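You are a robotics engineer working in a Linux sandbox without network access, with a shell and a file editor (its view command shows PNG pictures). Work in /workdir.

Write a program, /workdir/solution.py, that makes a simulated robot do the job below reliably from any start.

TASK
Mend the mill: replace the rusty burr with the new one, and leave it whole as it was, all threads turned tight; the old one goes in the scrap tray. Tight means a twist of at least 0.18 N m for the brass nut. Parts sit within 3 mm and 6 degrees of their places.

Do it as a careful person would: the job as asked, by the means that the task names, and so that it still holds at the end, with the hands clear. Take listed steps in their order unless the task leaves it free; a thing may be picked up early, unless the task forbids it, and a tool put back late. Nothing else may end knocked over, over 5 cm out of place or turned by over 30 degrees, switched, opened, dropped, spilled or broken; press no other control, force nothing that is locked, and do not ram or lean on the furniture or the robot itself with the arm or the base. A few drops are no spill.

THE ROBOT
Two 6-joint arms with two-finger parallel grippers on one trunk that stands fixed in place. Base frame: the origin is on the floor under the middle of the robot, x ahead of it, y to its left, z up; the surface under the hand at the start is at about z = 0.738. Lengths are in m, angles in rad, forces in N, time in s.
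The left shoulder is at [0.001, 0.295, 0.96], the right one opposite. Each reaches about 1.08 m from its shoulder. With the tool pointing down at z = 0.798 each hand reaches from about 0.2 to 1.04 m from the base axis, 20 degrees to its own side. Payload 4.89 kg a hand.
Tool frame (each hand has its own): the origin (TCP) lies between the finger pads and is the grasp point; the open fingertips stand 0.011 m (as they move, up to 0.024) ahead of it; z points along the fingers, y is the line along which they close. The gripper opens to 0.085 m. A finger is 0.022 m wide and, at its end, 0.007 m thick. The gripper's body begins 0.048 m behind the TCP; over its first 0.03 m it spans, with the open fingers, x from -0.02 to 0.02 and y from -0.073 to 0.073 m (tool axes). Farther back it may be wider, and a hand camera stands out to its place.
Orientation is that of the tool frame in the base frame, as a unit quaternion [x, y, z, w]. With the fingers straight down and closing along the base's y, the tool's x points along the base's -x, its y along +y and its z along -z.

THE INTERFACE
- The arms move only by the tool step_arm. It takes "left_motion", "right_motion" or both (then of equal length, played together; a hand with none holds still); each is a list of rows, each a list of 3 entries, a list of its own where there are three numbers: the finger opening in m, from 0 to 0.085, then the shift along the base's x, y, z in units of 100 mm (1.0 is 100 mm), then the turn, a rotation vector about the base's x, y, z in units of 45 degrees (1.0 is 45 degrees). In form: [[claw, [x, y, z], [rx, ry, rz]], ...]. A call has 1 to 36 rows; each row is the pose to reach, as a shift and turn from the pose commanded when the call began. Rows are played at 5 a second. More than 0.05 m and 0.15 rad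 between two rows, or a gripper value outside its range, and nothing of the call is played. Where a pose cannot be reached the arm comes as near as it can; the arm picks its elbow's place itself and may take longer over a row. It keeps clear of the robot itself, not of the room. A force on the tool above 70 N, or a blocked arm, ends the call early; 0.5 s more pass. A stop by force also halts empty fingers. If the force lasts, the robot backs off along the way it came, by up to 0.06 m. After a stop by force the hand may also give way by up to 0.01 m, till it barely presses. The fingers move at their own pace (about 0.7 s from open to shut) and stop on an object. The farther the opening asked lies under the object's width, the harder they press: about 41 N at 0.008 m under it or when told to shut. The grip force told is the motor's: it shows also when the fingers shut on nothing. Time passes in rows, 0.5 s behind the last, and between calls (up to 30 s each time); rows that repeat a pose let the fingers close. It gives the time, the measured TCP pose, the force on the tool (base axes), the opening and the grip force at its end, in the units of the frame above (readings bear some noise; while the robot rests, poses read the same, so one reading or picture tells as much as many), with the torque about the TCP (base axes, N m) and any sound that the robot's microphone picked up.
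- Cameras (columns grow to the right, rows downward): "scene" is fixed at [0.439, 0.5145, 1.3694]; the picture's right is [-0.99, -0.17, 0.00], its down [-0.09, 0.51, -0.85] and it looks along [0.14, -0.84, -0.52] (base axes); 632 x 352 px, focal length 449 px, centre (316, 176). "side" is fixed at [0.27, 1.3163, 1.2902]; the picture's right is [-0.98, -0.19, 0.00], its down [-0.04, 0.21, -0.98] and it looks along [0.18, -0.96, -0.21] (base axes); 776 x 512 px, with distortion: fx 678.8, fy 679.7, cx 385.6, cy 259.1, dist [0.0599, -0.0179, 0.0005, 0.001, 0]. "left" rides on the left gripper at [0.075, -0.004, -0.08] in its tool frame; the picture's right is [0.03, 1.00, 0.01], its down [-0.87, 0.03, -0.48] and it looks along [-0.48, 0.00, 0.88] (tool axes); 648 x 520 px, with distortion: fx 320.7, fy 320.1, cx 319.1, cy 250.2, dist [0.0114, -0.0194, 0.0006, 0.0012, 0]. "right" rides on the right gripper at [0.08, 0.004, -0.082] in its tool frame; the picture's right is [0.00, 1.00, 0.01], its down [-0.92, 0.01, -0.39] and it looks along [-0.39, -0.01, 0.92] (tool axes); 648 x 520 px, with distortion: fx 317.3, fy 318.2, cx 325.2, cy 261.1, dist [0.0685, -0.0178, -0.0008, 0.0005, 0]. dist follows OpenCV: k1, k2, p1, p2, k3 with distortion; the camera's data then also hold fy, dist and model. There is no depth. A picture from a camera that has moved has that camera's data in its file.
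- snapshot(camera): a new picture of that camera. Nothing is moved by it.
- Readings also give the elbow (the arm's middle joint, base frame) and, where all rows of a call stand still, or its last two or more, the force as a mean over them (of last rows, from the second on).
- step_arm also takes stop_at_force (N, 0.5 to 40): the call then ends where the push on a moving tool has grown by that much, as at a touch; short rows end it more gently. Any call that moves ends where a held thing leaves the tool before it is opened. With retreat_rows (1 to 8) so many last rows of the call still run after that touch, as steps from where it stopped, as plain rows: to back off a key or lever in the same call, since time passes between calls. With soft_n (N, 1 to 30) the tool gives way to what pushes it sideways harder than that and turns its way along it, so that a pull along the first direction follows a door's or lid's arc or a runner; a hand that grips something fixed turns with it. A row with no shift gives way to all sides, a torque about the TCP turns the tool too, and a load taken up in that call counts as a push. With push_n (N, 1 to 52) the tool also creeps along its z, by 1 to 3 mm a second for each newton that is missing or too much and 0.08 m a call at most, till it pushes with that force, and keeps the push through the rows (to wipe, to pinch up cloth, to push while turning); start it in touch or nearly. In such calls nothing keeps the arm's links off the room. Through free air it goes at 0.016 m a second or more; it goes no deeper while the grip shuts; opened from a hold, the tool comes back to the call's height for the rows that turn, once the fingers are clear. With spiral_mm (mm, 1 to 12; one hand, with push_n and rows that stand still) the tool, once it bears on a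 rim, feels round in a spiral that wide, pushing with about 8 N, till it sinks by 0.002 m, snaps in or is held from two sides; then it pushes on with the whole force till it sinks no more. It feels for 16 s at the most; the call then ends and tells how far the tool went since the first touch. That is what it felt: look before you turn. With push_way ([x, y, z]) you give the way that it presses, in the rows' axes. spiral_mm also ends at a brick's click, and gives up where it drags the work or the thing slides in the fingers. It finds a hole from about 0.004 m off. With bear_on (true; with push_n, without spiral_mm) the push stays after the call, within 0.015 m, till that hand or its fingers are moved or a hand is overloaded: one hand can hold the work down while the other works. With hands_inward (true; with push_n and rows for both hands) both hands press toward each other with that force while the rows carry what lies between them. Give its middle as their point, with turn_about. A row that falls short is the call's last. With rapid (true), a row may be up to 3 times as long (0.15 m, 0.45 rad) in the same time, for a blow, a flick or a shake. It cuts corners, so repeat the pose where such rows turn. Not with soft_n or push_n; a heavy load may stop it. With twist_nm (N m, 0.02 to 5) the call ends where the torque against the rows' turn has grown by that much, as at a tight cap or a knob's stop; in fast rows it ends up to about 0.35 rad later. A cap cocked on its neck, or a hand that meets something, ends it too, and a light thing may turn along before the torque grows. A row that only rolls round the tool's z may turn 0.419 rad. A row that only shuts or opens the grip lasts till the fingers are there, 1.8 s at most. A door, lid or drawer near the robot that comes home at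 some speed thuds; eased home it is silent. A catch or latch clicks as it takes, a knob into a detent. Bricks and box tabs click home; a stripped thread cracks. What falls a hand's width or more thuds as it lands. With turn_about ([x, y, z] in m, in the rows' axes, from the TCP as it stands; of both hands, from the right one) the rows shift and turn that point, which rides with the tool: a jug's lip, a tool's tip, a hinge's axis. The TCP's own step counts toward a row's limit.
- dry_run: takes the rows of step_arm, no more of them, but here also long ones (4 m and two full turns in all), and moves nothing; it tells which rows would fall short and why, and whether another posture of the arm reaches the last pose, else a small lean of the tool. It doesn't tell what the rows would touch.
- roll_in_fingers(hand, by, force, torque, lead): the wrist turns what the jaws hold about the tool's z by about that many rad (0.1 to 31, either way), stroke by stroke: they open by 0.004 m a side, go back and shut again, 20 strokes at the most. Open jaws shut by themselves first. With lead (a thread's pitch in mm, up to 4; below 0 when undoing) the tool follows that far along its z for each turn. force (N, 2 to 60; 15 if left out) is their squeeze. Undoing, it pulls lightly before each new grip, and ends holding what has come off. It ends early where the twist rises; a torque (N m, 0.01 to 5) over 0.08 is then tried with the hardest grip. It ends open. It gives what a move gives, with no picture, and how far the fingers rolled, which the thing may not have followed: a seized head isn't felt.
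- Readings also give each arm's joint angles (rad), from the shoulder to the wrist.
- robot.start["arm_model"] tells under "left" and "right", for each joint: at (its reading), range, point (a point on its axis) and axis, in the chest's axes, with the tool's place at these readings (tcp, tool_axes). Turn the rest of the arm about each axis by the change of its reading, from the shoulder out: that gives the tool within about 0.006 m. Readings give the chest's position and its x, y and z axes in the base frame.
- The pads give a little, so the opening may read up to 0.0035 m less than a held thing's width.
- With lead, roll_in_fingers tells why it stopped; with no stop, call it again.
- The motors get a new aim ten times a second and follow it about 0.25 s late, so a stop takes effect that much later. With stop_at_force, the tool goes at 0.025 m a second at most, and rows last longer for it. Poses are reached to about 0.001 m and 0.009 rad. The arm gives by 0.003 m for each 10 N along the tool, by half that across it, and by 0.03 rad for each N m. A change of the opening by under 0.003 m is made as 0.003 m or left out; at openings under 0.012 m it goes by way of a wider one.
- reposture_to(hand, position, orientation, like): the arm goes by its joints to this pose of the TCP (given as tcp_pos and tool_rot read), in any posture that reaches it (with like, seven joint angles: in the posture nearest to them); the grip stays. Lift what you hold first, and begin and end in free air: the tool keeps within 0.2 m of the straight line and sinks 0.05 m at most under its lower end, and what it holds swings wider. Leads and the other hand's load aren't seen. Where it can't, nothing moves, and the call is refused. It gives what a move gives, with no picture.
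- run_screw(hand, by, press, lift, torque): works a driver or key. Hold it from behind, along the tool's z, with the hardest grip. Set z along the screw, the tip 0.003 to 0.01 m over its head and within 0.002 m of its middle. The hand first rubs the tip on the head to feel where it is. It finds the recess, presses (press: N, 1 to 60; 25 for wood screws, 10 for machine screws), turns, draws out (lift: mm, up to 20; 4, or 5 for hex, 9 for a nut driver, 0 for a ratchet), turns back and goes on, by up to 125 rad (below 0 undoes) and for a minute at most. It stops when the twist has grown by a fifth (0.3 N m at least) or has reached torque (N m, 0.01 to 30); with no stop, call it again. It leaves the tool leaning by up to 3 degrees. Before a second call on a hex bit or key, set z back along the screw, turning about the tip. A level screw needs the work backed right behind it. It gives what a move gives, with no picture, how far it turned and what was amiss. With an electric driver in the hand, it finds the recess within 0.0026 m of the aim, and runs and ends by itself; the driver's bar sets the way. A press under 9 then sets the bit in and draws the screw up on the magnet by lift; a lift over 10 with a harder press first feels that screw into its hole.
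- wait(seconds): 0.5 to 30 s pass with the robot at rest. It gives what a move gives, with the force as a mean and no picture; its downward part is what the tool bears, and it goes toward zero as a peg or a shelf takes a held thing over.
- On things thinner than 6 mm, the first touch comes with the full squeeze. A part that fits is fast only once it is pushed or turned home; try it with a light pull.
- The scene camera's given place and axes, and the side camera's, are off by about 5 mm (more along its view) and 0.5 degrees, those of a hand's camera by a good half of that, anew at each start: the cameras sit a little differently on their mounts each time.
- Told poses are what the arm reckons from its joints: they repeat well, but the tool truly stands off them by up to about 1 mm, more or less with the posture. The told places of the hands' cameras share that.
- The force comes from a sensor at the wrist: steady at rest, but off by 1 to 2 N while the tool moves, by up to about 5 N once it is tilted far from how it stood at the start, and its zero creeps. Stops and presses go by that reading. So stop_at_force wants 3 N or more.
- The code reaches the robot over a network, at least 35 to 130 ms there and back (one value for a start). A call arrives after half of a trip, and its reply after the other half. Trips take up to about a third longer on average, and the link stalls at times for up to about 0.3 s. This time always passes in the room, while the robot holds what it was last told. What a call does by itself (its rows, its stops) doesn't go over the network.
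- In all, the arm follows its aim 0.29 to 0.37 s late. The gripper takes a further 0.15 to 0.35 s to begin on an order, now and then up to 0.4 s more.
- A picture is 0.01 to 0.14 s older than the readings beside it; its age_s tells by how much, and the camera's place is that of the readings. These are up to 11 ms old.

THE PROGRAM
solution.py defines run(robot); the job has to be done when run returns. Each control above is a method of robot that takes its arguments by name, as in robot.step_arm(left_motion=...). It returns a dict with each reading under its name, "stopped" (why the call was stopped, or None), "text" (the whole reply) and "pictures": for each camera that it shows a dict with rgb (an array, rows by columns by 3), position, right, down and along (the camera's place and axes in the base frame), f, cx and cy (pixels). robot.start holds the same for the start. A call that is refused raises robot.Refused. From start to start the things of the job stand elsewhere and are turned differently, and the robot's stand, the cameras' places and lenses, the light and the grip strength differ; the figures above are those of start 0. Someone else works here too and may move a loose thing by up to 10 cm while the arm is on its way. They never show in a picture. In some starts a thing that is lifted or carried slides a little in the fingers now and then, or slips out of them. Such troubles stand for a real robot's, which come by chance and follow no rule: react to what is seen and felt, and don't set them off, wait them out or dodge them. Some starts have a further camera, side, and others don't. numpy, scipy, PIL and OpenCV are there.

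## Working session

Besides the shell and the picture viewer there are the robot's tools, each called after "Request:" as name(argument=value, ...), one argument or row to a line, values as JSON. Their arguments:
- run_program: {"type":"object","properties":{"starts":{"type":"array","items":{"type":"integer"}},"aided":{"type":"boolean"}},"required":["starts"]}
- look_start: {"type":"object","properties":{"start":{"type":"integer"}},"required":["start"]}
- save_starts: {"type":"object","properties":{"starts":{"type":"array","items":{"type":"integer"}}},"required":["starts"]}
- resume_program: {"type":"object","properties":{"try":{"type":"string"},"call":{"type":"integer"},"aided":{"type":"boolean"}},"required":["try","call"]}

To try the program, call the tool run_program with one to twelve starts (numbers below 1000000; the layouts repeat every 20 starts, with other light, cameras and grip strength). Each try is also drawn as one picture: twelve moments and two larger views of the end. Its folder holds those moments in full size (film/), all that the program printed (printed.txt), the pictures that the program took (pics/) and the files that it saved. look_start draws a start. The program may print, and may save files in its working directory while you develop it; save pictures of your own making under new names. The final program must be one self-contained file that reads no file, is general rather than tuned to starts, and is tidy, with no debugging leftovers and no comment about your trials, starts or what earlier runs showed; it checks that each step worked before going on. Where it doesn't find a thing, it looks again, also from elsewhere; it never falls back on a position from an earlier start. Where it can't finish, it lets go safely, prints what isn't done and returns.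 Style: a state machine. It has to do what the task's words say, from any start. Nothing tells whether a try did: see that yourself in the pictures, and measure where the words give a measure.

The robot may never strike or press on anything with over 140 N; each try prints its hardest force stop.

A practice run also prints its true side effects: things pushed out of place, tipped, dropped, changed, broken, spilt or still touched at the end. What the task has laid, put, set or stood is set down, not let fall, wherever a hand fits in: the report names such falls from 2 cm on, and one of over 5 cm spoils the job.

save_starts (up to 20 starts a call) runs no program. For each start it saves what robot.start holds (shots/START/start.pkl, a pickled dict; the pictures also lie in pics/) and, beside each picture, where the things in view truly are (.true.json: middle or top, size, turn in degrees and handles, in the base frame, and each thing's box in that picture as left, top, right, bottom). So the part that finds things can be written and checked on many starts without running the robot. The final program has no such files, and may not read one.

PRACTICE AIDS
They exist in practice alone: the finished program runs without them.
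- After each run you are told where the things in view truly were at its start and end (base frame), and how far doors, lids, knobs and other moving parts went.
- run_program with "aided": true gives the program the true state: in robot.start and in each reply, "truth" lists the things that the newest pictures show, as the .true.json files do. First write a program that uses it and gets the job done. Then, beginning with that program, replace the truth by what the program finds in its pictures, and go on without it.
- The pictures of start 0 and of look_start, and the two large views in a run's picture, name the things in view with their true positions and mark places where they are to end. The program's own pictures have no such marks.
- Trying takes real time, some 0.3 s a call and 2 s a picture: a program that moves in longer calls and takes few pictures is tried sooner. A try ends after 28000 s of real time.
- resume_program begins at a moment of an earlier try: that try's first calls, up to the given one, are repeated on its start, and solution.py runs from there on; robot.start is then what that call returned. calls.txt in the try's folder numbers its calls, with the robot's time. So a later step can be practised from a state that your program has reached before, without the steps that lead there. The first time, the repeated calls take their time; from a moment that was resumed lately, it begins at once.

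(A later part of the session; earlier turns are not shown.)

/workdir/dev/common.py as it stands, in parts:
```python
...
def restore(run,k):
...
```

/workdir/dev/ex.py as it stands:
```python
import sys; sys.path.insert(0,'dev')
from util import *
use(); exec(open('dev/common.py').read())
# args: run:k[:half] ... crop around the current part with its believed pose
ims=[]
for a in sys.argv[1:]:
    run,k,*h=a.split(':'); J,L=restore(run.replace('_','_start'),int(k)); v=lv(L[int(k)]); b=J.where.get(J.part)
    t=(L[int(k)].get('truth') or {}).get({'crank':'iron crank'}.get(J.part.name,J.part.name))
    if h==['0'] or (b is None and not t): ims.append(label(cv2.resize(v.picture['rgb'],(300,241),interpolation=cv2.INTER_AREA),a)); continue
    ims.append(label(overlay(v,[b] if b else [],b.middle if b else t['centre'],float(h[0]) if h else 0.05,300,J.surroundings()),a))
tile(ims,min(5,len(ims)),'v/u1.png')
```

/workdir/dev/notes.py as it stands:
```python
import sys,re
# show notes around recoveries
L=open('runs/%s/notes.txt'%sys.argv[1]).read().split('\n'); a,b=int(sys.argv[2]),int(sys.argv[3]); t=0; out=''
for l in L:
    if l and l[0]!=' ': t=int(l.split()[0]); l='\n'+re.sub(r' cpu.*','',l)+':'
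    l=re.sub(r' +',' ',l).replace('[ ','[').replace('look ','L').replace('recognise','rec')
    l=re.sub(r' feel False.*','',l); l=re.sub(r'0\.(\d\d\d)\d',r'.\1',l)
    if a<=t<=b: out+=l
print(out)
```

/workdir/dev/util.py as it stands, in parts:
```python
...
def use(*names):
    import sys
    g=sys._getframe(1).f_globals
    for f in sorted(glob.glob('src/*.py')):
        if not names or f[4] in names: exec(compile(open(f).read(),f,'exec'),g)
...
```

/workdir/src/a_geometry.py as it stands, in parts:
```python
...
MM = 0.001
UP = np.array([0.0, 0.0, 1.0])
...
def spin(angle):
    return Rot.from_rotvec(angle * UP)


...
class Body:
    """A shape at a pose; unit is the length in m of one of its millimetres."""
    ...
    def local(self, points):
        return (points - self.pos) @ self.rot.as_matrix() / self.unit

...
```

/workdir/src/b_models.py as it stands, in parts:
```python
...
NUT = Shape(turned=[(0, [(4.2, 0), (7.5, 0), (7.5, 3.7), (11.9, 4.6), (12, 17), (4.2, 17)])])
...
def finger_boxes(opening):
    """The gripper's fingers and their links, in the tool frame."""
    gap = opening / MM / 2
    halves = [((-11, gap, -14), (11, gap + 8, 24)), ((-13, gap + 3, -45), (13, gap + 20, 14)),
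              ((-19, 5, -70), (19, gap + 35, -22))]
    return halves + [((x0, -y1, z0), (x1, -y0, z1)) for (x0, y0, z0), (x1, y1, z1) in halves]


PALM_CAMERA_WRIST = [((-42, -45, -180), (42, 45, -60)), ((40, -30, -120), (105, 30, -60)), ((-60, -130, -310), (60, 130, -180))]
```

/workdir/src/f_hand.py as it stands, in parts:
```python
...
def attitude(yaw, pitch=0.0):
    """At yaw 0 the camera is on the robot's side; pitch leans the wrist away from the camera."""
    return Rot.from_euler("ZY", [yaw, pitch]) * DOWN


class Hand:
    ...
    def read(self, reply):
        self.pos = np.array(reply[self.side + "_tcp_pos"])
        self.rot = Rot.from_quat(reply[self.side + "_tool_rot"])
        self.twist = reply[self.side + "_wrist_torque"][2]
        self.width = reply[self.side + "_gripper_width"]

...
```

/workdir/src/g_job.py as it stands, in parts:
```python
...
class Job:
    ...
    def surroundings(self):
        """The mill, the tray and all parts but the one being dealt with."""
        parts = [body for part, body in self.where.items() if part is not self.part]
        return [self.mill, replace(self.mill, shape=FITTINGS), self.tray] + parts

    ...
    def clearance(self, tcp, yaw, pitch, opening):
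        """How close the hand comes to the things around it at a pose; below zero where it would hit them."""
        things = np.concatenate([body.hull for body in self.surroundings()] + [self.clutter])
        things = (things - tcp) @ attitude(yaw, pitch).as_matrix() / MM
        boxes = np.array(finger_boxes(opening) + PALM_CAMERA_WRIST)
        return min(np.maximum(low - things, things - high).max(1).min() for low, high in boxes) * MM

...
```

```bash
cd /workdir && python3 dev/notes.py 020_start108 0 100000 | cut -c1-330 | tail -n +8 | head -50
```

```text
210 PARK crank: HEARD thud 210.7 STOP 210.7 [.606 -.223 .970] stopped in row 1 (right hand): the held thing left the tool; the commanded pose is now the measured one
211 RECOVER crank:
213 FIND_PART crank: L12 on_shaft None [0.17] L13 L14 L15 L16 examine [.460 -.362 .754] yaw 39.8 tilt 80.0 [0.17, 0.69, 0.37, 0.72]
236 PICK hopper: grip [.606 -.223 .892] yaw 75 pitch 0.00 w 21.0 room 5.4  width .021
260 PARK hopper: feel True [0.1 0.2 10.5] [-0.3, -0.2, -2.6] L17 rec [.519 -0.031 .744] yaw -104.4 tilt 0.0 [0.64]
275 PICK rusty burr: grip [.606 -.223 .869] yaw 0 pitch 0.00 w 19.0 room -0.1  width .018
293 SCRAP rusty burr: L18 tray [.574 -.544 .748] yaw 63.4 tilt 0.0 feel True [-0.1 -0.4 10.3] [0.1, -0.2, 0.8] L19 rec [.574 -.544 .748] yaw -130.7 tilt 0.0 [0.62]
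310 CHECK_SCRAP rusty burr: L20 tray [.574 -.544 .748] yaw 62.7 tilt 0.0
314 PICK new burr: grip [.702 -.022 .794] yaw 22 pitch 0.00 w 19.0 room 50.7  L21 rec [.702 -.022 .744] yaw -27.3 tilt 0.0 [0.52] L22 rec [.702 -.022 .744] yaw -27.7 tilt 0.0 [0.52] L23 rec [.702 -.022 .744] yaw -27.7 tilt 0.0 [0.44] width .018
333 FIT new burr: HEARD thud 337.6 STOP 337.6 [.622 -.191 .989] stopped in row 8 (right hand): the held thing left the tool; the commanded pose is now the measured one
338 RECOVER new burr:
340 FIND_PART new burr: L24 on_shaft None [0.09] L25 L26 L27 L28 examine [.665 -.126 .744] yaw -22.3 tilt 0.0 [0.51, 0.21, 0.24, 0.52]
360 PICK new burr: grip [.665 -.126 .794] yaw -112 pitch 0.00 w 19.0 room 22.6  L29 rec [.665 -.126 .744] yaw -83.5 tilt 0.0 [0.49] L30 rec [.665 -.126 .744] yaw -81.7 tilt 0.0 [0.52] L31 rec [.665 -0.127 .744] yaw -82.1 tilt 0.0 [0.42] width .019
387 FIT new burr: L32 hold True [0.8 0.2 50.2] -> [0.5 0. 50.2] [.607 -.223 .923] yaw 15.1 tilt 0.0 [0.49]
409 CHECK_FIT new burr: L33 on_shaft [.606 -.223 .820] yaw -106.0 tilt 0.0 [0.43]
412 PICK hopper: grip [.519 -0.031 .817] yaw 76 pitch 0.00 w 21.0 room 57.6  L34 rec [.519 -.030 .744] yaw -104.5 tilt 0.0 [0.65] L35 rec [.519 -.031 .744] yaw -104.4 tilt 0.0 [0.61] L36 rec [.519 -.030 .744] yaw -104.3 tilt 0.0 [0.57] width .021
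431 FIT hopper: L37 hold True [-0.3 0.2 72.6] -> [-0.3 0.3 72.6] [.606 -.223 .923] yaw -104.9 tilt 0.0 [0.54]
453 CHECK_FIT hopper: L38 on_shaft [.606 -.223 .820] yaw -104.2 tilt 0.0 [0.65]
456 PICK crank: grip [.476 -0.381 .773] yaw 130 pitch -0.26 w 21.0 room 16.3  L39 rec [.460 -.360 .754] yaw 39.6 tilt 80.0 [0.78] L40 rec [.460 -.360 .754] yaw 39.6 tilt 80.0 [0.78] L41 rec [.460 -.360 .754] yaw 39.5 tilt 80.0 [0.63] width .020
476 TURN_UP crank: turning at [.566 -.023 .744] 0.70 gap 0.062 HEARD thud, thud 482.9 STOP 482.9 [.565 -.029 .997] stopped in row 15 (right hand): the held thing left the tool; the commanded pose is now the measured one
483 RECOVER crank:
485 FIND_PART crank: L42 L43 L44 L45 examine [.606 .168 .744] yaw -25.5 tilt 0.0 [0.61, 0.21, 0.16, 0.62]
504 PICK crank: grip [.606 .168 .774] yaw 65 pitch 0.00 w 21.0 room 79.9  L46 rec [.606 .168 .744] yaw -25.5 tilt 0.0 [0.62] L47 rec [.606 .168 .744] yaw -25.5 tilt 0.0 [0.63] L48 rec [.606 .168 .744] yaw -25.5 tilt 0.0 [0.57] width .021
531 FIT crank: L49 hold True [0. 0. 30.3] -> [1.7 0.1 30.3] [.605 -0.223 .923] yaw -102.5 tilt 0.0 [0.4]
547 CHECK_FIT crank: L50 on_shaft [.606 -.223 .888] yaw -104.3 tilt 3.4 [0.51]
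549 PICK brass nut: grip [0.439 -.351 .772] yaw -11 pitch 0.00 w 25.0 room 38.3  L51 rec [.438 -.351 .744] yaw 81.8 tilt 0.0 [0.69] L52 rec [.439 -.351 .744] yaw 73.1 tilt 0.0 [0.7] L53 rec [0.439 -.351 .744] yaw 78.3 tilt 0.0 [0.69] width .024
571 FIT brass nut: HEARD thud 573.2 STOP 573.2 [.438 -.351 .967] stopped in row 8 (right hand): the held thing left the tool; the commanded pose is now the measured one
573 RECOVER brass nut:
575 FIND_PART brass nut: L54 L55 L56 L57 examine [.527 -.289 .744] yaw -1.4 tilt 0.0 [0.48, 0.34, 0.47, 0.48]
594 PICK brass nut: grip [.527 -.289 .772] yaw 60 pitch 0.00 w 25.0 room -0.1 
594 PICK_OUT brass nut: grip [.527 -.289 .770] yaw 60 pitch 0.00 w 24.4 room -1.5 ROUGH feel True [-1.6 1.1 49.7] [-5.0, 2.1, 1.5]
609 RECOVER brass nut:
612 FIND_PART brass nut: L58 L59 L60 L61 examine [.527 -.289 .744] yaw -27.6 tilt 0.0 [0.51, 0.39, 0.48, 0.51]
633 PICK brass nut: grip [.527 -.289 .772] yaw 61 pitch 0.00 w 25.0 room 0.0 
633 PICK_OUT brass nut: grip [.527 -.289 .770] yaw 60 pitch 0.00 w 24.4 room -1.5 ROUGH feel True [0.3 0.4 70.9] [-1.6, 1.1, 0.5]
642 RECOVER brass nut:
645 FIND_PART brass nut: L62 L63 L64 L65 examine [.527 -.289 .744] yaw 0.0 tilt 0.0 [0.51, 0.33, 0.49, 0.51]
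665 PICK brass nut: grip [.527 -.289 .772] yaw 61 pitch 0.00 w 25.0 room 0.2 
665 PICK_OUT brass nut: grip [.527 -.289 .770] yaw 60 pitch 0.00 w 24.4 room -1.5 ROUGH feel True [-0.8 0.5 52.7] [-2.7, 1.0, -0.4]
681 RECOVER brass nut:
684 FIND_PART brass nut: L66 L67 L68 L69 examine [.527 -.289 .744] yaw 1.3 tilt 0.0 [0.5, 0.36, 0.48, 0.51]
704 PICK brass nut: grip [.527 -.289 .772] yaw 60 pitch 0.00 w 25.0 room -0.1 
704 PICK_OUT brass nut: grip [.527 -.289 .770] yaw 60 pitch 0.00 w 24.4 room -1.5 ROUGH feel True [-1.5 0.3 49.8] [-5.1, 3.3, 1.5]
720 RECOVER brass nut:
723 FIND_PART brass nut: L70 L71 L72 L73 examine [.527 -.289 .744] yaw -0.8 tilt 0.0 [0.51, 0.36, 0.48, 0.51]
743 PICK brass nut: grip [.527 -.289 .772] yaw 61 pitch 0.00 w 25.0 room 0.0 
743 PICK_OUT brass nut: grip [.527 -.289 .770] yaw 60 pitch 0.00 w 24.4 room -1.5 ROUGH feel True [-0.9 1. 51.2] [-4.4, 1.4, 1.0]
753 RECOVER brass nut:
757 FIND_PART brass nut: L74 L75 L76 L77 examine [.527 -.289 .744] yaw 7.5 tilt 0.0 [0.49, 0.41, 0.47, 0.49]
777 PICK brass nut: grip [.527 -.289 .772] yaw 60 pitch 0.00 w 25.0 room -0.1 
```

```bash
cd /workdir && python3 dev/ex.py 020_108:54:0 020_108:55:0 020_108:56:0 020_108:57:0 && ls runs/020_start108 runs/020_start108/film | head -40; cat dev/util.py
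```

```text
runs/020_start108:
calls.txt
film
film.png
log.pkl
maps.pkl
notes.txt
pics
printed.txt
solution.py

runs/020_start108/film:
00_0s.png
01_41s.png
02_83s.png
03_120s.png
04_171s.png
05_245s.png
06_344s.png
07_479s.png
08_669s.png
09_787s.png
10_925s.png
11_1070s.png
import json,glob,pickle,numpy as np,cv2
from PIL import Image
def load(png):
    d=json.load(open(png[:-4]+'.json')); d['rgb']=np.array(Image.open(png).convert('RGB')); return d
def start(s): return pickle.load(open(f'shots/{s}/start.pkl','rb'))
def true(s):
    T={}
    for f in glob.glob(f'shots/{s}/pics/*.true.json'):
        for t in json.load(open(f))['things']:
            if 'centre' in t: T[t['name']]=t
            elif 'top' in t: T.setdefault(t['name'],dict(t,centre=t['top']))
    return T
def proj(d,P):
    R=np.array([d['right'],d['down'],d['along']]); q=(np.asarray(P)-np.array(d['position']))@R.T
    z=np.maximum(q[...,2],1e-3); x=q[...,0]/z;y=q[...,1]/z
    k1,k2,p1,p2,k3=d.get('dist',[0]*5); r=x*x+y*y; g=1+k1*r+k2*r*r+k3*r**3
    u=(x*g+2*p1*x*y+p2*(r+2*x*x))*d['f']+d['cx']; v=(y*g+p1*(r+2*y*y)+2*p2*x*y)*d.get('fy',d['f'])+d['cy']
    u=np.where(r>3,-1e4,u)
    return np.stack([u,v],-1)
def samp(d,P):
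    uv=proj(d,P).astype(np.float32); return cv2.remap(d['rgb'],uv[...,0],uv[...,1],cv2.INTER_CUBIC)
def tile(ims,cols,out):
    H=max(i.shape[0] for i in ims);W=max(i.shape[1] for i in ims)
    M=np.zeros((H*((len(ims)+cols-1)//cols),W*cols,3),np.uint8)
    for i,im in enumerate(ims):
        if im.ndim==2: im=np.dstack([im]*3)
        M[i//cols*H:i//cols*H+im.shape[0],i%cols*W:i%cols*W+im.shape[1]]=im
    Image.fromarray(M).save(out)
def label(im,t):
    im=np.ascontiguousarray(im); cv2.putText(im,str(t),(3,14),0,0.45,(255,0,255),1); return im
def runlog(run):
    L=pickle.load(open(f'runs/{run}/log.pkl','rb'))
    fs=[f for f in sorted(glob.glob(f'runs/{run}/pics/*.png')) if not f.split('/')[-1].startswith('000')]
    for l,f in zip(L,fs): l['file']=f
    return L
def crop(d,P,half,size=360):
    u,v=proj(d,P); 
    z=(np.array(P)-d['position'])@np.array(d['along']); h=half*d['f']/z; k=size/(2*h)
    M=np.array([[k,0,size/2-k*u],[0,k,size/2-k*v]])
    return cv2.warpAffine(d['rgb'],M,(size,size),flags=cv2.INTER_CUBIC),M
def use(*names):
    import sys
    g=sys._getframe(1).f_globals
    for f in sorted(glob.glob('src/*.py')):
        if not names or f[4] in names: exec(compile(open(f).read(),f,'exec'),g)
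def overlay(view,bodies,P,half,size=480,others=()):
    d=view.picture; u,v=view.project(np.array(P,float))
    z=(np.array(P)-d['position'])@np.array(d['along']); k=size/(2*half*d['f']/z)
    M=np.array([[k,0,size/2-k*u],[0,k,size/2-k*v]]); im=cv2.warpAffine(d['rgb'],M,(size,size),flags=cv2.INTER_CUBIC)
    for b in bodies:
        for p in view.outline(b,[o for o in list(bodies)+list(others) if o is not b]).pixels:
            cv2.circle(im,tuple(np.round((M[:,:2]@p+M[:,2])*8).astype(int)),6,(0,255,0),-1,cv2.LINE_AA,3)
    return im
np.set_printoptions(suppress=True,linewidth=200,precision=3)
```

View /workdir/v/u1.png

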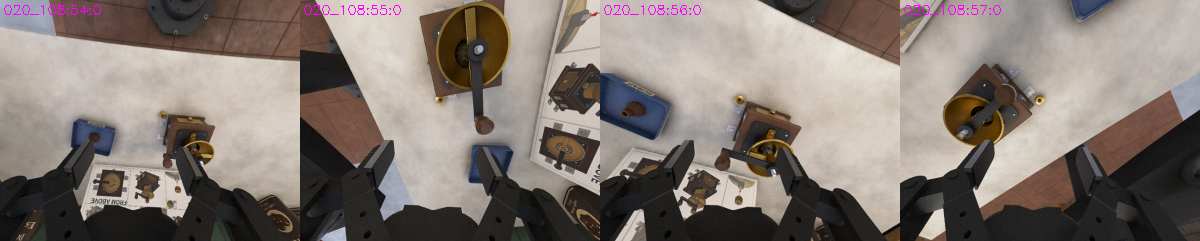

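```bash
cd /workdir && cat > dev/u13.py <<'E'
import sys; sys.path.insert(0,'dev')
from util import *
use(); exec(open('dev/common.py').read())
J,L=restore('020_start108',57)
b=Body(NUT,np.array([.527,-.289,.744]),spin(0),J.mill.unit)
print(J.mill.local(b.pos),J.mill.unit, np.degrees(J.mill.yaw))
tcp=np.array([.527,-.289,.770]); yaw=np.radians(60)
boxes = np.array(finger_boxes(0.0344) + PALM_CAMERA_WRIST)
for dz in (0,0.02,0.05,0.07,0.09):
  out=[]
  for body in J.surroundings():
    th=(body.hull-tcp-dz*UP)@attitude(yaw,0).as_matrix()/MM
    g=[np.maximum(low - th, th - high).max(1).min() for low, high in boxes]
    out.append((int(np.argmin(g)),round(min(g))))
  print(dz,out)
for yaw in np.radians(range(0,360,15)):
    print(round(np.degrees(yaw)),[round(J.clearance(tcp+dz*UP,yaw,0,0.0344)*1e3) for dz in (0,0.02,0.05,0.07,0.09)])
E
python3 dev/u13.py; grep -n -m3 "push on" runs/020_start108/calls.txt | cut -c1-200; sed -n 1,3p runs/020_start108/calls.txt | cut -c1-200
```

```text
[ 81.985 -59.741 -74.817] 0.0010160050634817556 -104.53133367857342
0 [(2, 0), (3, -2), (7, 75), (6, 8), (7, 120), (6, 35), (6, 0)]
0.02 [(2, 0), (2, 9), (7, 75), (6, 8), (7, 120), (6, 35), (6, 0)]
0.05 [(0, 10), (4, 17), (6, 105), (6, 10), (7, 123), (6, 45), (5, -1)]
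0.07 [(0, 10), (0, 17), (5, 107), (6, 26), (7, 130), (6, 45), (5, -1)]
0.09 [(0, 20), (0, 29), (5, 107), (5, 31), (7, 135), (2, 59), (5, -3)]
0 [-15, -8, -8, 0, 5]
15 [-11, -4, -3, -3, 2]
30 [-8, -8, -8, -8, -1]
45 [-4, -4, -4, -1, -2]
60 [-2, 0, -1, -1, -3]
75 [-2, -1, 2, 2, -3]
90 [-8, -4, -1, 0, -4]
105 [-15, -6, -6, -6, -1]
120 [-19, -8, -7, -7, -1]
135 [-19, -11, -15, -14, -1]
150 [-16, -23, -26, -20, -1]
165 [-17, -27, -25, -21, -1]
180 [-15, -26, -21, -16, -1]
195 [-20, -25, -11, -7, -1]
210 [-20, -24, -14, -8, -1]
225 [-20, -22, -13, -6, -2]
240 [-20, -24, -4, -2, -3]
255 [-16, -16, 2, 2, -3]
270 [-8, -4, -1, 0, -4]
285 [-15, -6, -6, -6, -1]
300 [-19, -8, -7, -7, -1]
315 [-19, -8, -7, 0, 4]
330 [-16, -8, -4, 0, 7]
345 [-17, -8, -8, 0, 8]
1 4.1 s step_arm
2 7.5 s step_arm
3 7.6 s snapshot
```

View /workdir/runs/020_start108/film.png

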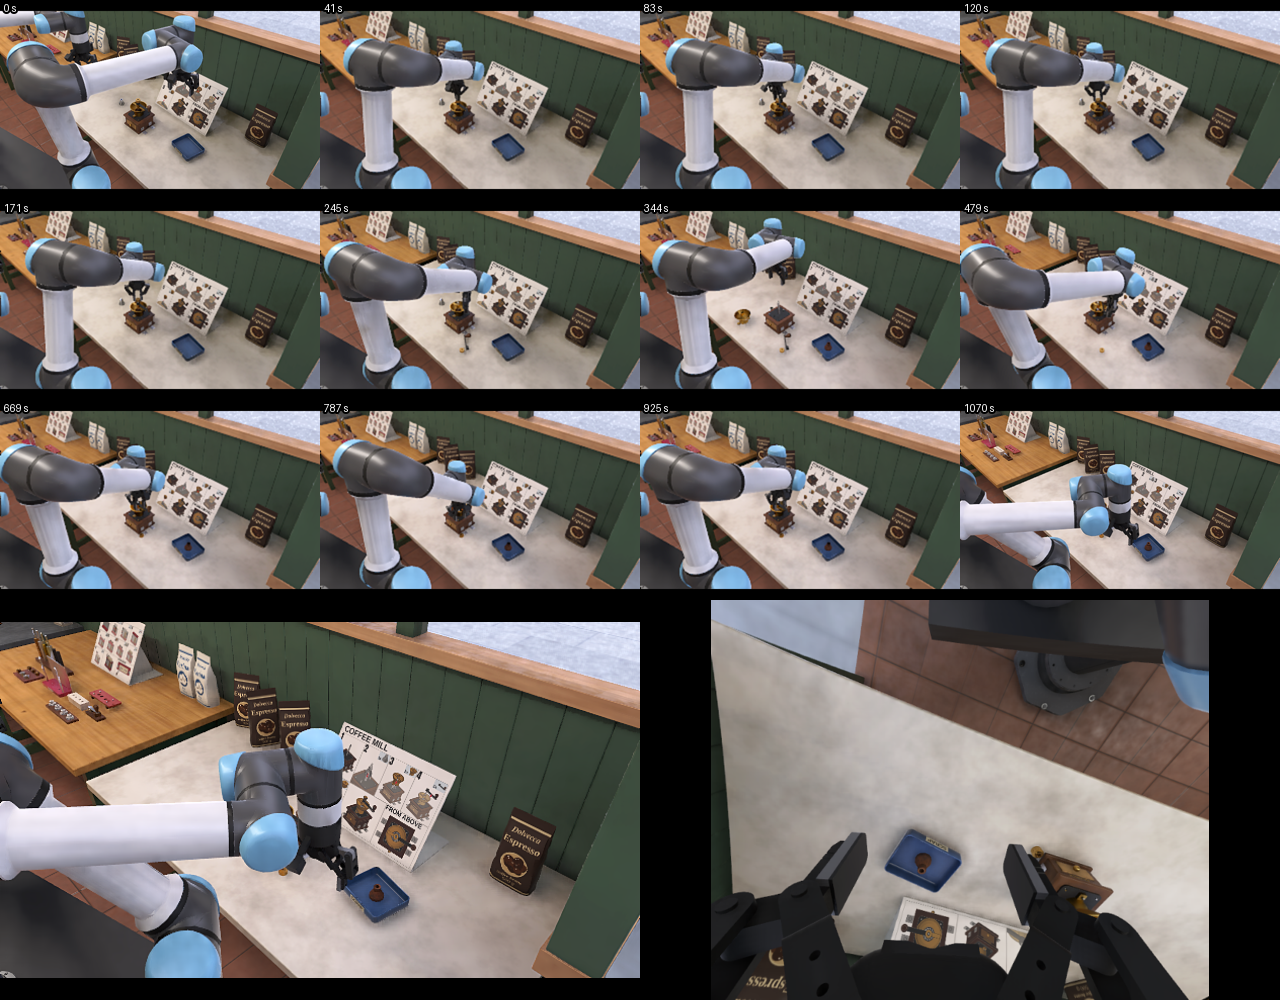

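```bash
cd /workdir && python3 dev/notes.py 020_start121 400 100000 | cut -c1-330 | grep -v RECOVER | head -36
```

```text
406 CHECK_FIT new burr: L27 on_shaft [.645 .004 0.823 ] yaw -88.3 tilt 0.0 [0.43]
409 PICK hopper: grip [0.489 -.063 .820] yaw 97 pitch 0.00 w 21.5 room 39.6  L28 rec [.489 -.063 .746] yaw -82.7 tilt 0.0 [0.67] L29 rec [.489 -.063 .746] yaw -82.6 tilt 0.0 [0.66] L30 rec [.489 -.063 .746] yaw -82.8 tilt 0.0 [0.6] width .021
427 FIT hopper: L31 hold True [0. -0.4 74. ] -> [0.1 0. 74. ] [.644 .003 .929] yaw -87.7 tilt 0.0 [0.58]
449 CHECK_FIT hopper: L32 on_shaft [.645 .004 0.823 ] yaw -87.4 tilt 0.0 [0.67]
452 PICK crank: grip [0.505 .188 .776] yaw 3 pitch 0.00 w 21.5 room 38.8  L33 rec [.505 0.189 .746] yaw -87.5 tilt 0.0 [0.62] L34 rec [.505 0.189 .746] yaw -87.5 tilt 0.0 [0.64] L35 rec [.505 0.189 .746] yaw -87.5 tilt 0.0 [0.63] width .021
473 FIT crank: L36 hold True [0.2 0.2 29.9] -> [0.4 0.2 29.9] [.645 .004 .928] yaw -88.3 tilt 0.0 [0.55]
488 CHECK_FIT crank: L37 on_shaft [.645 .004 .892] yaw -87.7 tilt 3.0 [0.51]
490 PICK brass nut: grip [.517 -.159 .774] yaw 19 pitch 0.00 w 25.5 room 35.6  L38 rec [.517 -.159 .746] yaw 113.2 tilt 0.0 [0.66] L39 rec [.518 -.159 .746] yaw 122.2 tilt 0.0 [0.67] L40 rec [.518 -.159 .746] yaw 144.6 tilt 0.0 [0.66] width .025
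512 FIT brass nut: STOP 513.1 [.518 -.159 .868] stopped in row 4 (right hand): the held thing left the tool; the commanded pose is now the measured one
516 FIND_PART brass nut: L41 L42 L43 L44 examine [.567 -0.144 .759] yaw 18.4 tilt 90.0 [0.2, 0.34, 0.14, 0.25]
535 PICK brass nut:
535 PICK_OUT brass nut: grip [.577 -.141 .772] yaw 60 pitch 0.00 w 27.1 room 25.6 ROUGH L45 rec None [0.09]
552 FIND_PART brass nut: L46 L47 L48 L49 examine None [0.18, 0.3, 0.1, 0.27] L50 L51 L52 L53 examine None [0.19, 0.3, 0.12, 0.3] L54 L55 L56 examine [.342 .583 .759] yaw 170.1 tilt 90.0 [0.08, 0.31, 0.04, 0.19]
616 PICK brass nut: grip [0.323 .587 .774] yaw -13 pitch -0.26 w 25.5 room -5.9 
616 PICK_OUT brass nut: grip [0.333 .585 .772] yaw -90 pitch 0.00 w 21.8 room -0.3 ROUGH L57 rec None [0.23]
638 FIND_PART brass nut: L58 L59 L60 L61 examine [0.832 -.067 .759] yaw -175.8 tilt 90.0 [0.3, 0.33, 0.23, 0.27]
660 PICK brass nut: grip [.812 -.069 .774] yaw 6 pitch -0.26 w 25.5 room -6.3 
660 PICK_OUT brass nut: grip [.823 -.067 .772] yaw 15 pitch 0.00 w 26.4 room -5.9 ROUGH L62 rec [.820 -.067 .759] yaw -150.5 tilt 90.0 [0.43] L63 rec [.820 -.067 .759] yaw -152.7 tilt 90.0 [0.33] L64 rec None [0.29]
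689 FIND_PART brass nut: L65 L66 L67 L68 examine [.808 -.058 .759] yaw -45.0 tilt 90.0 [0.35, 0.37, 0.23, 0.35]
708 PICK brass nut: grip [.818 -0.076 .774] yaw 119 pitch -0.26 w 25.5 room -19.6 
708 PICK_OUT brass nut: grip [.813 -0.067 .772] yaw 15 pitch 0.00 w 22.0 room -4.8 ROUGH L69 rec [.809 -.058 .759] yaw -45.0 tilt 90.0 [0.44] L70 rec [.809 -.057 .759] yaw -56.3 tilt 90.0 [0.39] L71 rec None [0.24]
733 FIND_PART brass nut: L72 L73 L74 L75 examine [.815 -.081 .759] yaw 90.0 tilt 90.0 [0.33, 0.35, 0.24, 0.32]
752 PICK brass nut: grip [.815 -.061 .774] yaw -89 pitch -0.26 w 25.5 room -15.4 
752 PICK_OUT brass nut: grip [.815 -.072 .772] yaw 0 pitch 0.00 w 17.9 room -2.8 ROUGH L76 rec [0.815 -.081 .759] yaw 90.0 tilt 90.0 [0.52] L77 rec None [0.27]
774 FIND_PART brass nut: L78 L79 L80 L81 examine [0.815 -.069 .746] yaw -0.2 tilt 0.0 [0.36, 0.36, 0.26, 0.37]
792 PICK brass nut: grip [0.815 -.069 .774] yaw 2 pitch 0.00 w 25.5 room -5.6 
792 PICK_OUT brass nut: grip [0.815 -.069 .772] yaw -15 pitch 0.00 w 24.9 room -2.6 ROUGH L82 rec [.811 -.068 .746] yaw -81.9 tilt 0.0 [0.33] L83 rec None [0.27]
814 FIND_PART brass nut: L84 L85 L86 L87 examine [.815 -.081 .759] yaw 90.0 tilt 90.0 [0.34, 0.37, 0.24, 0.3]
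833 PICK brass nut: grip [.815 -.061 .774] yaw -89 pitch -0.26 w 25.5 room -15.3 
833 PICK_OUT brass nut: grip [.815 -.072 .772] yaw -0 pitch 0.00 w 17.9 room -2.8 ROUGH L88 rec [0.815 -.081 .759] yaw 90.0 tilt 90.0 [0.4] L89 rec [.814 -.081 .759] yaw 90.0 tilt 90.0 [0.38] L90 rec [.816 -.083 .759] yaw 90.0 tilt 90.0 [0.34]
860 FIND_PART brass nut: L91 L92 L93 L94 examine [.815 -.084 .759] yaw 90.0 tilt 90.0 [0.35, 0.39, 0.26, 0.31]
879 PICK brass nut: grip [.816 -.064 .774] yaw -93 pitch -0.26 w 25.5 room -13.9 
879 PICK_OUT brass nut: grip [.815 -.075 .772] yaw 0 pitch 0.00 w 18.7 room -2.8 ROUGH L95 rec [.817 -0.078 .759] yaw 129.8 tilt 90.0 [0.37] L96 rec [.816 -.081 .759] yaw 108.4 tilt 90.0 [0.38] L97 rec None [0.25]
906 FIND_PART brass nut: L98 L99 L100 L101 examine [.815 -.084 .759] yaw 90.0 tilt 90.0 [0.36, 0.37, 0.25, 0.31]
924 PICK brass nut: grip [.816 -.064 .774] yaw -92 pitch -0.26 w 25.5 room -14.3 
```

```bash
cd /workdir && python3 dev/ex.py 020_121:41:0 020_121:42:0 020_121:43:0 020_121:44:0 020_121:45:0 020_121:46:0 020_121:47:0 020_121:49:0 020_121:51:0 020_121:53:0 020_121:57:0.06 020_121:58:0 020_121:62:0.06 020_121:70:0.06 020_121:90:0.06; cat runs/020_start121/printed.txt | head -8; grep -n -i "side eff\|pushed" -r runs/020_start121/*.txt | head
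```

```text
fit, brass nut: it slipped out of the fingers
pick_out, brass nut: it is no longer where it was
pick_out, brass nut: it is no longer where it was
pick_out, brass nut: it is not between the fingers
pick_out, brass nut: it is not between the fingers
pick_out, brass nut: it is no longer where it was
pick_out, brass nut: it is no longer where it was
pick_out, brass nut: the fingers did not close on it
```

View /workdir/v/u1.png

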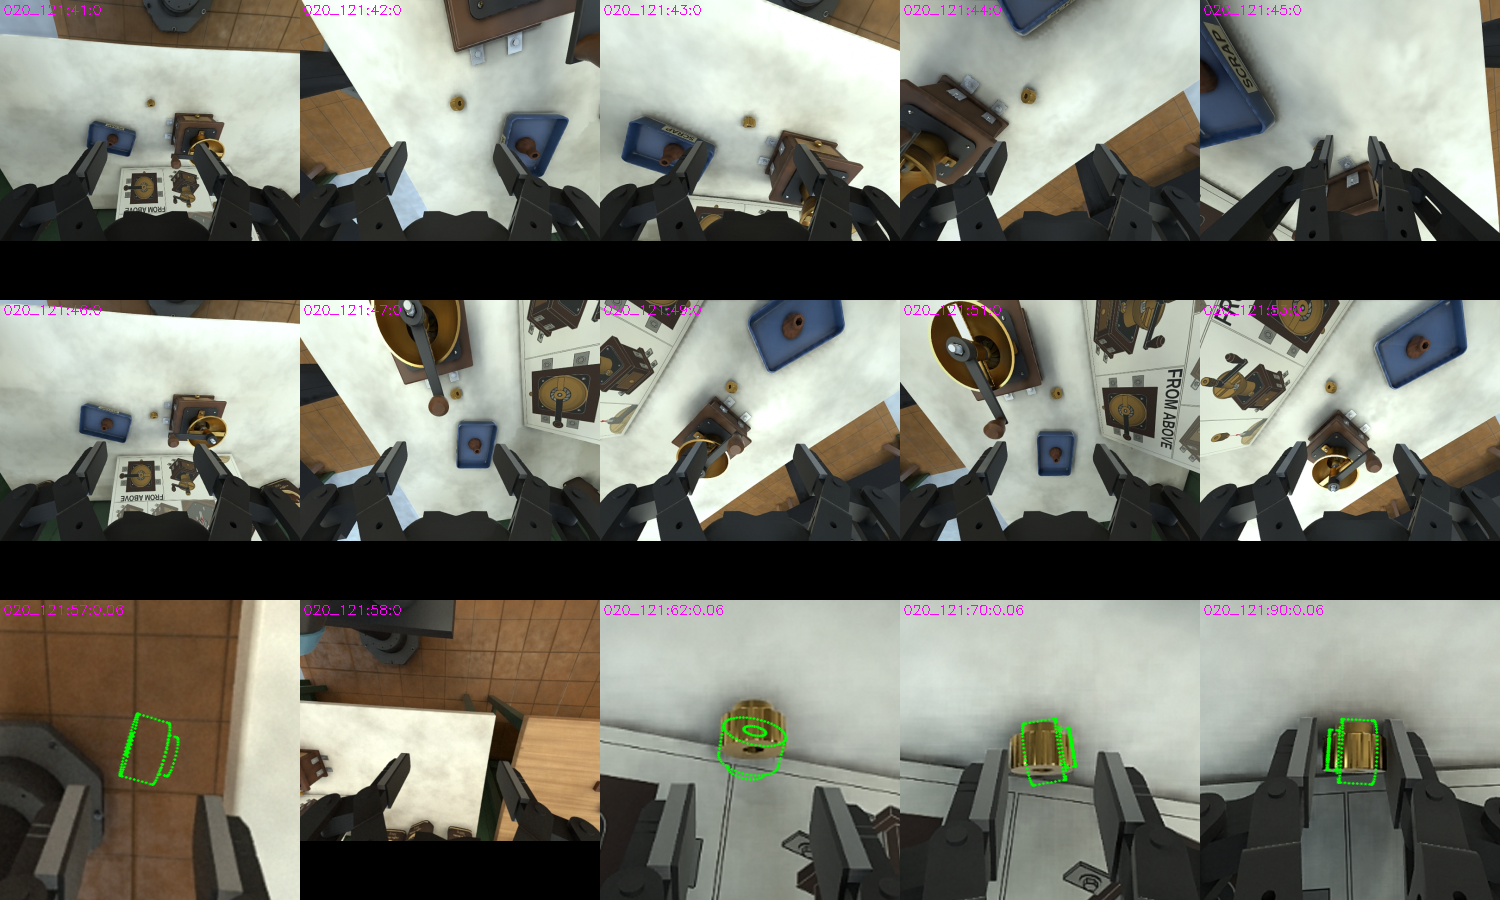

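```bash
cd /workdir && cat dev/u10.py dev/chaos.py dev/mk.sh; grep -h "examine" -B8 runs/01[89]_*/notes.txt runs/020*/notes.txt | grep -A8 "FIND_PART brass" | grep examine | grep -v "tilt 0.0" | cut -c1-120 | head -20
```

```text
import sys,time; sys.path.insert(0,'dev')
from util import *
use(); exec(open('dev/common.py').read())
from multiprocessing import Pool
def tr(l): return (l.get('truth') or {}).get({'crank':'iron crank'}.get(l['job']['part'],l['job']['part']))
def one(a):
    run,k=a; J,L=restore(run,k); V=[lv(L[i]) for i in (k-2,k-1,k)]; t=tr(L[k]) or tr(L[k-1]); place=at(L[k]['pos'],J.level(0) if J.on_mill(L[k]['pos']) else J.table); out=[]
    for lie in J.part.lies:
        for _,spot in J.sightings(lie,V,place,0.1)[:1]:
            s,b=J.match_lie(lie,V,spot); out.append('%3.0f:%.2f(%.0f)'%(np.degrees(b.tilt),s,np.linalg.norm(b.middle-t['centre'])*1e3 if t else -1))
    return '%s %d %s tilt %s d%.0f '%(run[-7:],k,J.part.name,t and t['tilt'],apart(place,t['centre'])*1e3 if t else -1)+' '.join(out)
jobs=[]
for d in sorted(glob.glob('runs/%s*'%sys.argv[1])):
    n=open(d+'/notes.txt').read().split('\n'); jobs+=[(d[5:],int(a.split()[-1])) for a,b in zip(n,n[1:]) if 'examine' in b]
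if __name__=='__main__':
    with Pool(2) as p: print('\n'.join(p.map(one,jobs)))

# ---- development: practise recovery by letting parts fall
class _Proxy:
    def __init__(s,r): s.r=r
    def __getattr__(s,n): return getattr(s.r,n)
    def snapshot(s,**k):
        r=s.r.snapshot(**k); CUR['truth']={t['name']:t for t in r.get('truth',[]) if 'centre' in t}; return r
def run(robot):
    CUR['rng']=np.random.default_rng(int(abs(robot.start['right_tcp_pos'][1])*1e6)+SEED); CUR['done']=set()
    Job(_Proxy(robot)).run()
SEED=0; PROB={'new burr':1,'rusty burr':0.4,'hopper':0.3,'crank':0.35,'brass nut':0.45}
_travel=Hand.travel
def travel(h,point,yaw,pitch=0.0,claw=None):
    J=CUR.get('job'); rng=CUR['rng']; key=(CUR.get('state'),J and J.part)
    if h.held_width and key[0] in ('park','fit','scrap') and key not in CUR['done']:
        CUR['done'].add(key)
        if rng.random()<PROB[J.part.name]:
            a=at(h.aim,point[2]+0.02); b=at(point,a[2]); f=rng.uniform(0.1,1) if key[0]!='fit' else rng.uniform(0,0.9); p=a+f*(b-a); u=(b-a)/np.linalg.norm(b-a)
            _travel(h,p-0.03*u,h.yaw)
            if apart(p,J.mill.pos)>0.12: h.fly(yaw=h.middle_yaw(p)+rng.uniform(-2,2),pitch=rng.uniform(0.3,0.9))
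            h.claw=h.width+0.008; h.held_width=None
            try: h.play([(h.aim+u*0.008*(i+1),h.aim_rot) for i in range(6)])
            except Trouble: pass
            note('    CHAOS at',J.mill.local(h.pos).round(),h.pitch); raise Trouble('chaos')
    return _travel(h,point,yaw,pitch,claw)
Hand.travel=travel
def _truth(J,r,*a):
    t=(CUR.get('truth') or {}).get({'crank':'iron crank'}.get(J.part.name,J.part.name))
    if t: note('    TRUTH',t['centre'],'tilt',t['tilt'],'foot %.0f'%((t['foot_top_z'][0]-J.table)*1e3),'local',J.mill.local(np.array(t['centre'])).round(),'err',r and ((r.middle-t['centre'])*1e3).round())
_wrap(Job,'examine',_truth)
TRIES=5
cd /workdir; cat src/*.py "$@" > solution.py; python3 -c "import runpy; runpy.run_path('solution.py')"; wc -l solution.py
    examine [ 0.4025 -0.4038  0.7535] yaw 71.6 tilt 90.0 [0.3, 0.34, 0.24, 0.41]
    examine [ 0.5396 -0.1039  0.765 ] yaw -179.9 tilt 180.0 [0.41, 0.25, 0.55, 0.55]
    examine [ 0.5276 -0.2892  0.7621] yaw -175.8 tilt 180.0 [0.49, 0.36, 0.49, 0.49]
    examine [0.4366 0.0031 0.7503] yaw 179.9 tilt 180.0 [0.42, 0.33, 0.56, 0.56]
    examine [0.4869 0.3147 0.7454] yaw 139.4 tilt 90.0 [0.31, 0.67, 0.22, 0.68]
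    examine [0.4882 0.3022 0.7454] yaw 45.0 tilt 90.0 [0.28, 0.59, 0.26, 0.62]
    examine [0.4208 0.2809 0.7503] yaw -180.0 tilt 180.0 [0.39, 0.28, 0.58, 0.59]
    examine [0.4873 0.3104 0.7454] yaw 160.0 tilt 90.0 [0.3, 0.7, 0.23, 0.7]
    examine [0.4341 0.2425 0.7503] yaw -180.0 tilt 180.0 [0.39, 0.31, 0.6, 0.61]
    examine [0.4861 0.3137 0.7454] yaw 159.1 tilt 90.0 [0.3, 0.67, 0.23, 0.67]
    examine [ 0.5676 -0.144   0.7591] yaw 18.4 tilt 90.0 [0.2, 0.34, 0.14, 0.25]
    examine None [0.18, 0.3, 0.1, 0.27]
    examine [ 0.832  -0.0673  0.7591] yaw -175.8 tilt 90.0 [0.3, 0.33, 0.23, 0.27]
    examine [ 0.8089 -0.0587  0.7591] yaw -45.0 tilt 90.0 [0.35, 0.37, 0.23, 0.35]
    examine [ 0.8155 -0.0812  0.7591] yaw 90.0 tilt 90.0 [0.33, 0.35, 0.24, 0.32]
    examine [ 0.8156 -0.0812  0.7591] yaw 90.0 tilt 90.0 [0.34, 0.37, 0.24, 0.3]
    examine [ 0.8154 -0.0846  0.7591] yaw 90.0 tilt 90.0 [0.35, 0.39, 0.26, 0.31]
    examine [ 0.8154 -0.0845  0.7591] yaw 90.0 tilt 90.0 [0.36, 0.37, 0.25, 0.31]
    examine [ 0.8121 -0.0665  0.7591] yaw -56.3 tilt 90.0 [0.36, 0.38, 0.25, 0.36]
    examine [ 0.5195 -0.4053  0.7591] yaw 45.0 tilt 90.0 [0.29, 0.33, 0.21, 0.36]
```

```bash
cd /workdir && python3 dev/notes.py 020_start118 0 100000 | cut -c1-330 | grep -v RECOVER | grep "brass nut" | head -24; python3 dev/notes.py 020_start120 0 100000 | cut -c1-330 | grep -v RECOVER | grep "crank" | tail -n +3| head -14
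```

```text
56 UNSCREW brass nut:
179 PARK brass nut: HEARD thud 184.3 STOP 184.3 [.419 .066 .949] stopped in row 18 (right hand): the held thing left the tool; the commanded pose is now the measured one
186 FIND_PART brass nut: L11 L12 L13 L14 examine [.436 .003 .750] yaw 179.9 tilt 180.0 [0.42, 0.33, 0.56, 0.56]
477 PICK brass nut: grip [.431 .006 .761] yaw -30 pitch -0.26 w 24.3 room 30.1  L42 rec [.436 .003 .750] yaw 162.9 tilt 180.0 [0.62] L43 rec [.436 .003 .750] yaw 157.1 tilt 180.0 [0.56] L44 rec [.436 .003 .750] yaw 152.8 tilt 180.0 [0.54] width 0.024
498 TURN_UP brass nut: turning at [.491 .309 .733] -1.40 gap 0.079 feel True [-0.2 0.2 15.8] [-0.4, 2.3, 1.0] twist 0.27
524 FIND_PART brass nut: L45 L46 L47 L48 examine [.486 .314 .745] yaw 139.4 tilt 90.0 [0.31, 0.67, 0.22, 0.68]
543 PICK brass nut:
543 PICK_OUT brass nut: grip [.479 .319 0.759 ] yaw 45 pitch 0.00 w 21.2 room 79.1 ROUGH L49 rec [.486 .314 .745] yaw 154.4 tilt 90.0 [0.47] L50 rec [.486 .314 .745] yaw 161.6 tilt 90.0 [0.58] L51 rec [.486 .314 .745] yaw 132.5 tilt 90.0 [0.63] width .016
566 TURN_UP brass nut: turning at [.491 .309 .733] -1.40 gap 0.079 feel True [0.4 -0.4 16. ] [0.9, -0.1, -0.1]
588 FIND_PART brass nut: L52 L53 L54 L55 examine [.488 .302 .745] yaw 45.0 tilt 90.0 [0.28, 0.59, 0.26, 0.62]
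606 PICK brass nut:
606 PICK_OUT brass nut: grip [0.492 .309 0.759 ] yaw 45 pitch 0.00 w 25.9 room 81.8 ROUGH L56 rec [.488 .302 .745] yaw 56.3 tilt 90.0 [0.77] L57 rec [.488 .301 .745] yaw 71.6 tilt 90.0 [0.88] L58 rec [.488 .301 .745] yaw 63.4 tilt 90.0 [0.86] width .025
629 TURN_UP brass nut: turning at [.491 .309 .733] -1.40 gap 0.079 HEARD thud 634.0 STOP 634.0 [.491 .309 .979] stopped in row 6 (right hand): the held thing left the tool; the commanded pose is now the measured one
636 FIND_PART brass nut: L59 L60 L61 L62 examine [.420 .280 .750] yaw -180.0 tilt 180.0 [0.39, 0.28, 0.58, 0.59]
654 PICK brass nut: grip [.417 .275 .761] yaw 60 pitch -0.26 w 24.3 room 44.8  L63 rec [.420 .280 .750] yaw 150.7 tilt 180.0 [0.66] L64 rec [.420 .280 .750] yaw 156.4 tilt 180.0 [0.63] L65 rec [.420 .280 .750] yaw 148.9 tilt 180.0 [0.63] width 0.024
677 TURN_UP brass nut: turning at [.491 .309 .733] -1.40 gap 0.079 feel True [0.3 0.1 11.9] [0.2, 2.3, 0.3] twist 0.22
704 FIND_PART brass nut: L66 L67 L68 L69 examine [.487 .310 .745] yaw 160.0 tilt 90.0 [0.3, 0.7, 0.23, 0.7]
722 PICK brass nut:
722 PICK_OUT brass nut: grip [.479 .315 0.759 ] yaw 45 pitch 0.00 w 21.1 room 79.1 ROUGH L70 rec [.487 .310 .745] yaw 154.4 tilt 90.0 [0.49] L71 rec [.487 .310 .745] yaw 146.3 tilt 90.0 [0.66] L72 rec [0.487 .310 .745] yaw 151.9 tilt 90.0 [0.78] width .023
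746 TURN_UP brass nut: turning at [.491 .309 .733] -1.40 gap 0.079 HEARD thud 748.6 STOP 748.6 [.479 0.315 0.961 ] stopped in row 9 (right hand): the held thing left the tool; the commanded pose is now the measured one
751 FIND_PART brass nut: L73 L74 L75 L76 examine [.434 .242 .750] yaw -180.0 tilt 180.0 [0.39, 0.31, 0.6, 0.61]
769 PICK brass nut: grip [.429 .238 .761] yaw 45 pitch -0.26 w 24.3 room 44.2  L77 rec [.433 .242 .750] yaw -179.5 tilt 180.0 [0.7] L78 rec [.433 0.242 .750] yaw 161.9 tilt 180.0 [0.67] L79 rec [.433 .242 .750] yaw 167.5 tilt 180.0 [0.59] width 0.024
792 TURN_UP brass nut: turning at [.491 .309 .733] -1.40 gap 0.079 feel True [0.4 0.1 16.3] [-0.9, 1.8, 0.6] twist 0.18
819 FIND_PART brass nut: L80 L81 L82 L83 examine [.486 .313 .745] yaw 159.1 tilt 90.0 [0.3, 0.67, 0.23, 0.67]
399 PICK crank: grip [0.5 .084 .767] yaw -14 pitch 0.00 w 20.7 room 38.2  L27 rec None [0.11]
415 FIND_PART crank: L28 L29 L30 L31 examine [.671 -.088 .815] yaw -103.9 tilt 85.4 [0.13, 0.25, 0.17, 0.34]
432 PICK crank: grip [.647 -.082 .833] yaw -14 pitch -0.26 w 20.7 room -12.3 
432 PICK_OUT crank: grip [.643 -.158 .838] yaw -0 pitch 0.00 w 38.7 room -5.0 ROUGH L32 rec None [0.17]
454 FIND_PART crank: L33 L34 L35 L36 examine None [0.05, 0.13, 0.11, 0.13] L37 L38 L39 examine None [0.13, 0.24, 0.14, 0.26] L40 L41 L42 L43 examine [0.531 .048 .737] yaw -94.3 tilt 0.0 [0.67, 0.21, 0.27, 0.68]
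530 PICK crank: grip [0.531 .048 .767] yaw -4 pitch 0.00 w 20.7 room 32.3  L44 rec [.531 .048 .737] yaw -94.1 tilt 0.0 [0.56] L45 rec [.531 .048 .737] yaw -94.1 tilt 0.0 [0.56] L46 rec [.531 .048 .737] yaw -94.1 tilt 0.0 [0.57] width .020
560 FIT crank: STOP 560.9 [.531 0.048 .851] stopped in row 4 (right hand): the held thing left the tool; the commanded pose is now the measured one
564 FIND_PART crank: L47 L48 L49 L50 examine [.531 .052 .737] yaw -95.0 tilt 0.0 [0.67, 0.22, 0.26, 0.67]
582 PICK crank: grip [.531 .052 .767] yaw -5 pitch 0.00 w 20.7 room 32.9  L51 rec [.532 .051 .737] yaw -94.8 tilt 0.0 [0.57] L52 rec [.532 .051 .737] yaw -94.8 tilt 0.0 [0.57] L53 rec [.532 .051 .737] yaw -94.8 tilt 0.0 [0.53] width .020
611 FIT crank: L54 hold True [-0. 0. 29.6] -> [-0.5 0.1 29.6] [.587 -.115 .913] yaw -104.6 tilt 0.0 [0.57]
625 CHECK_FIT crank: L55 on_shaft [.587 -.115 .878] yaw -104.4 tilt 3.1 [0.55]
```

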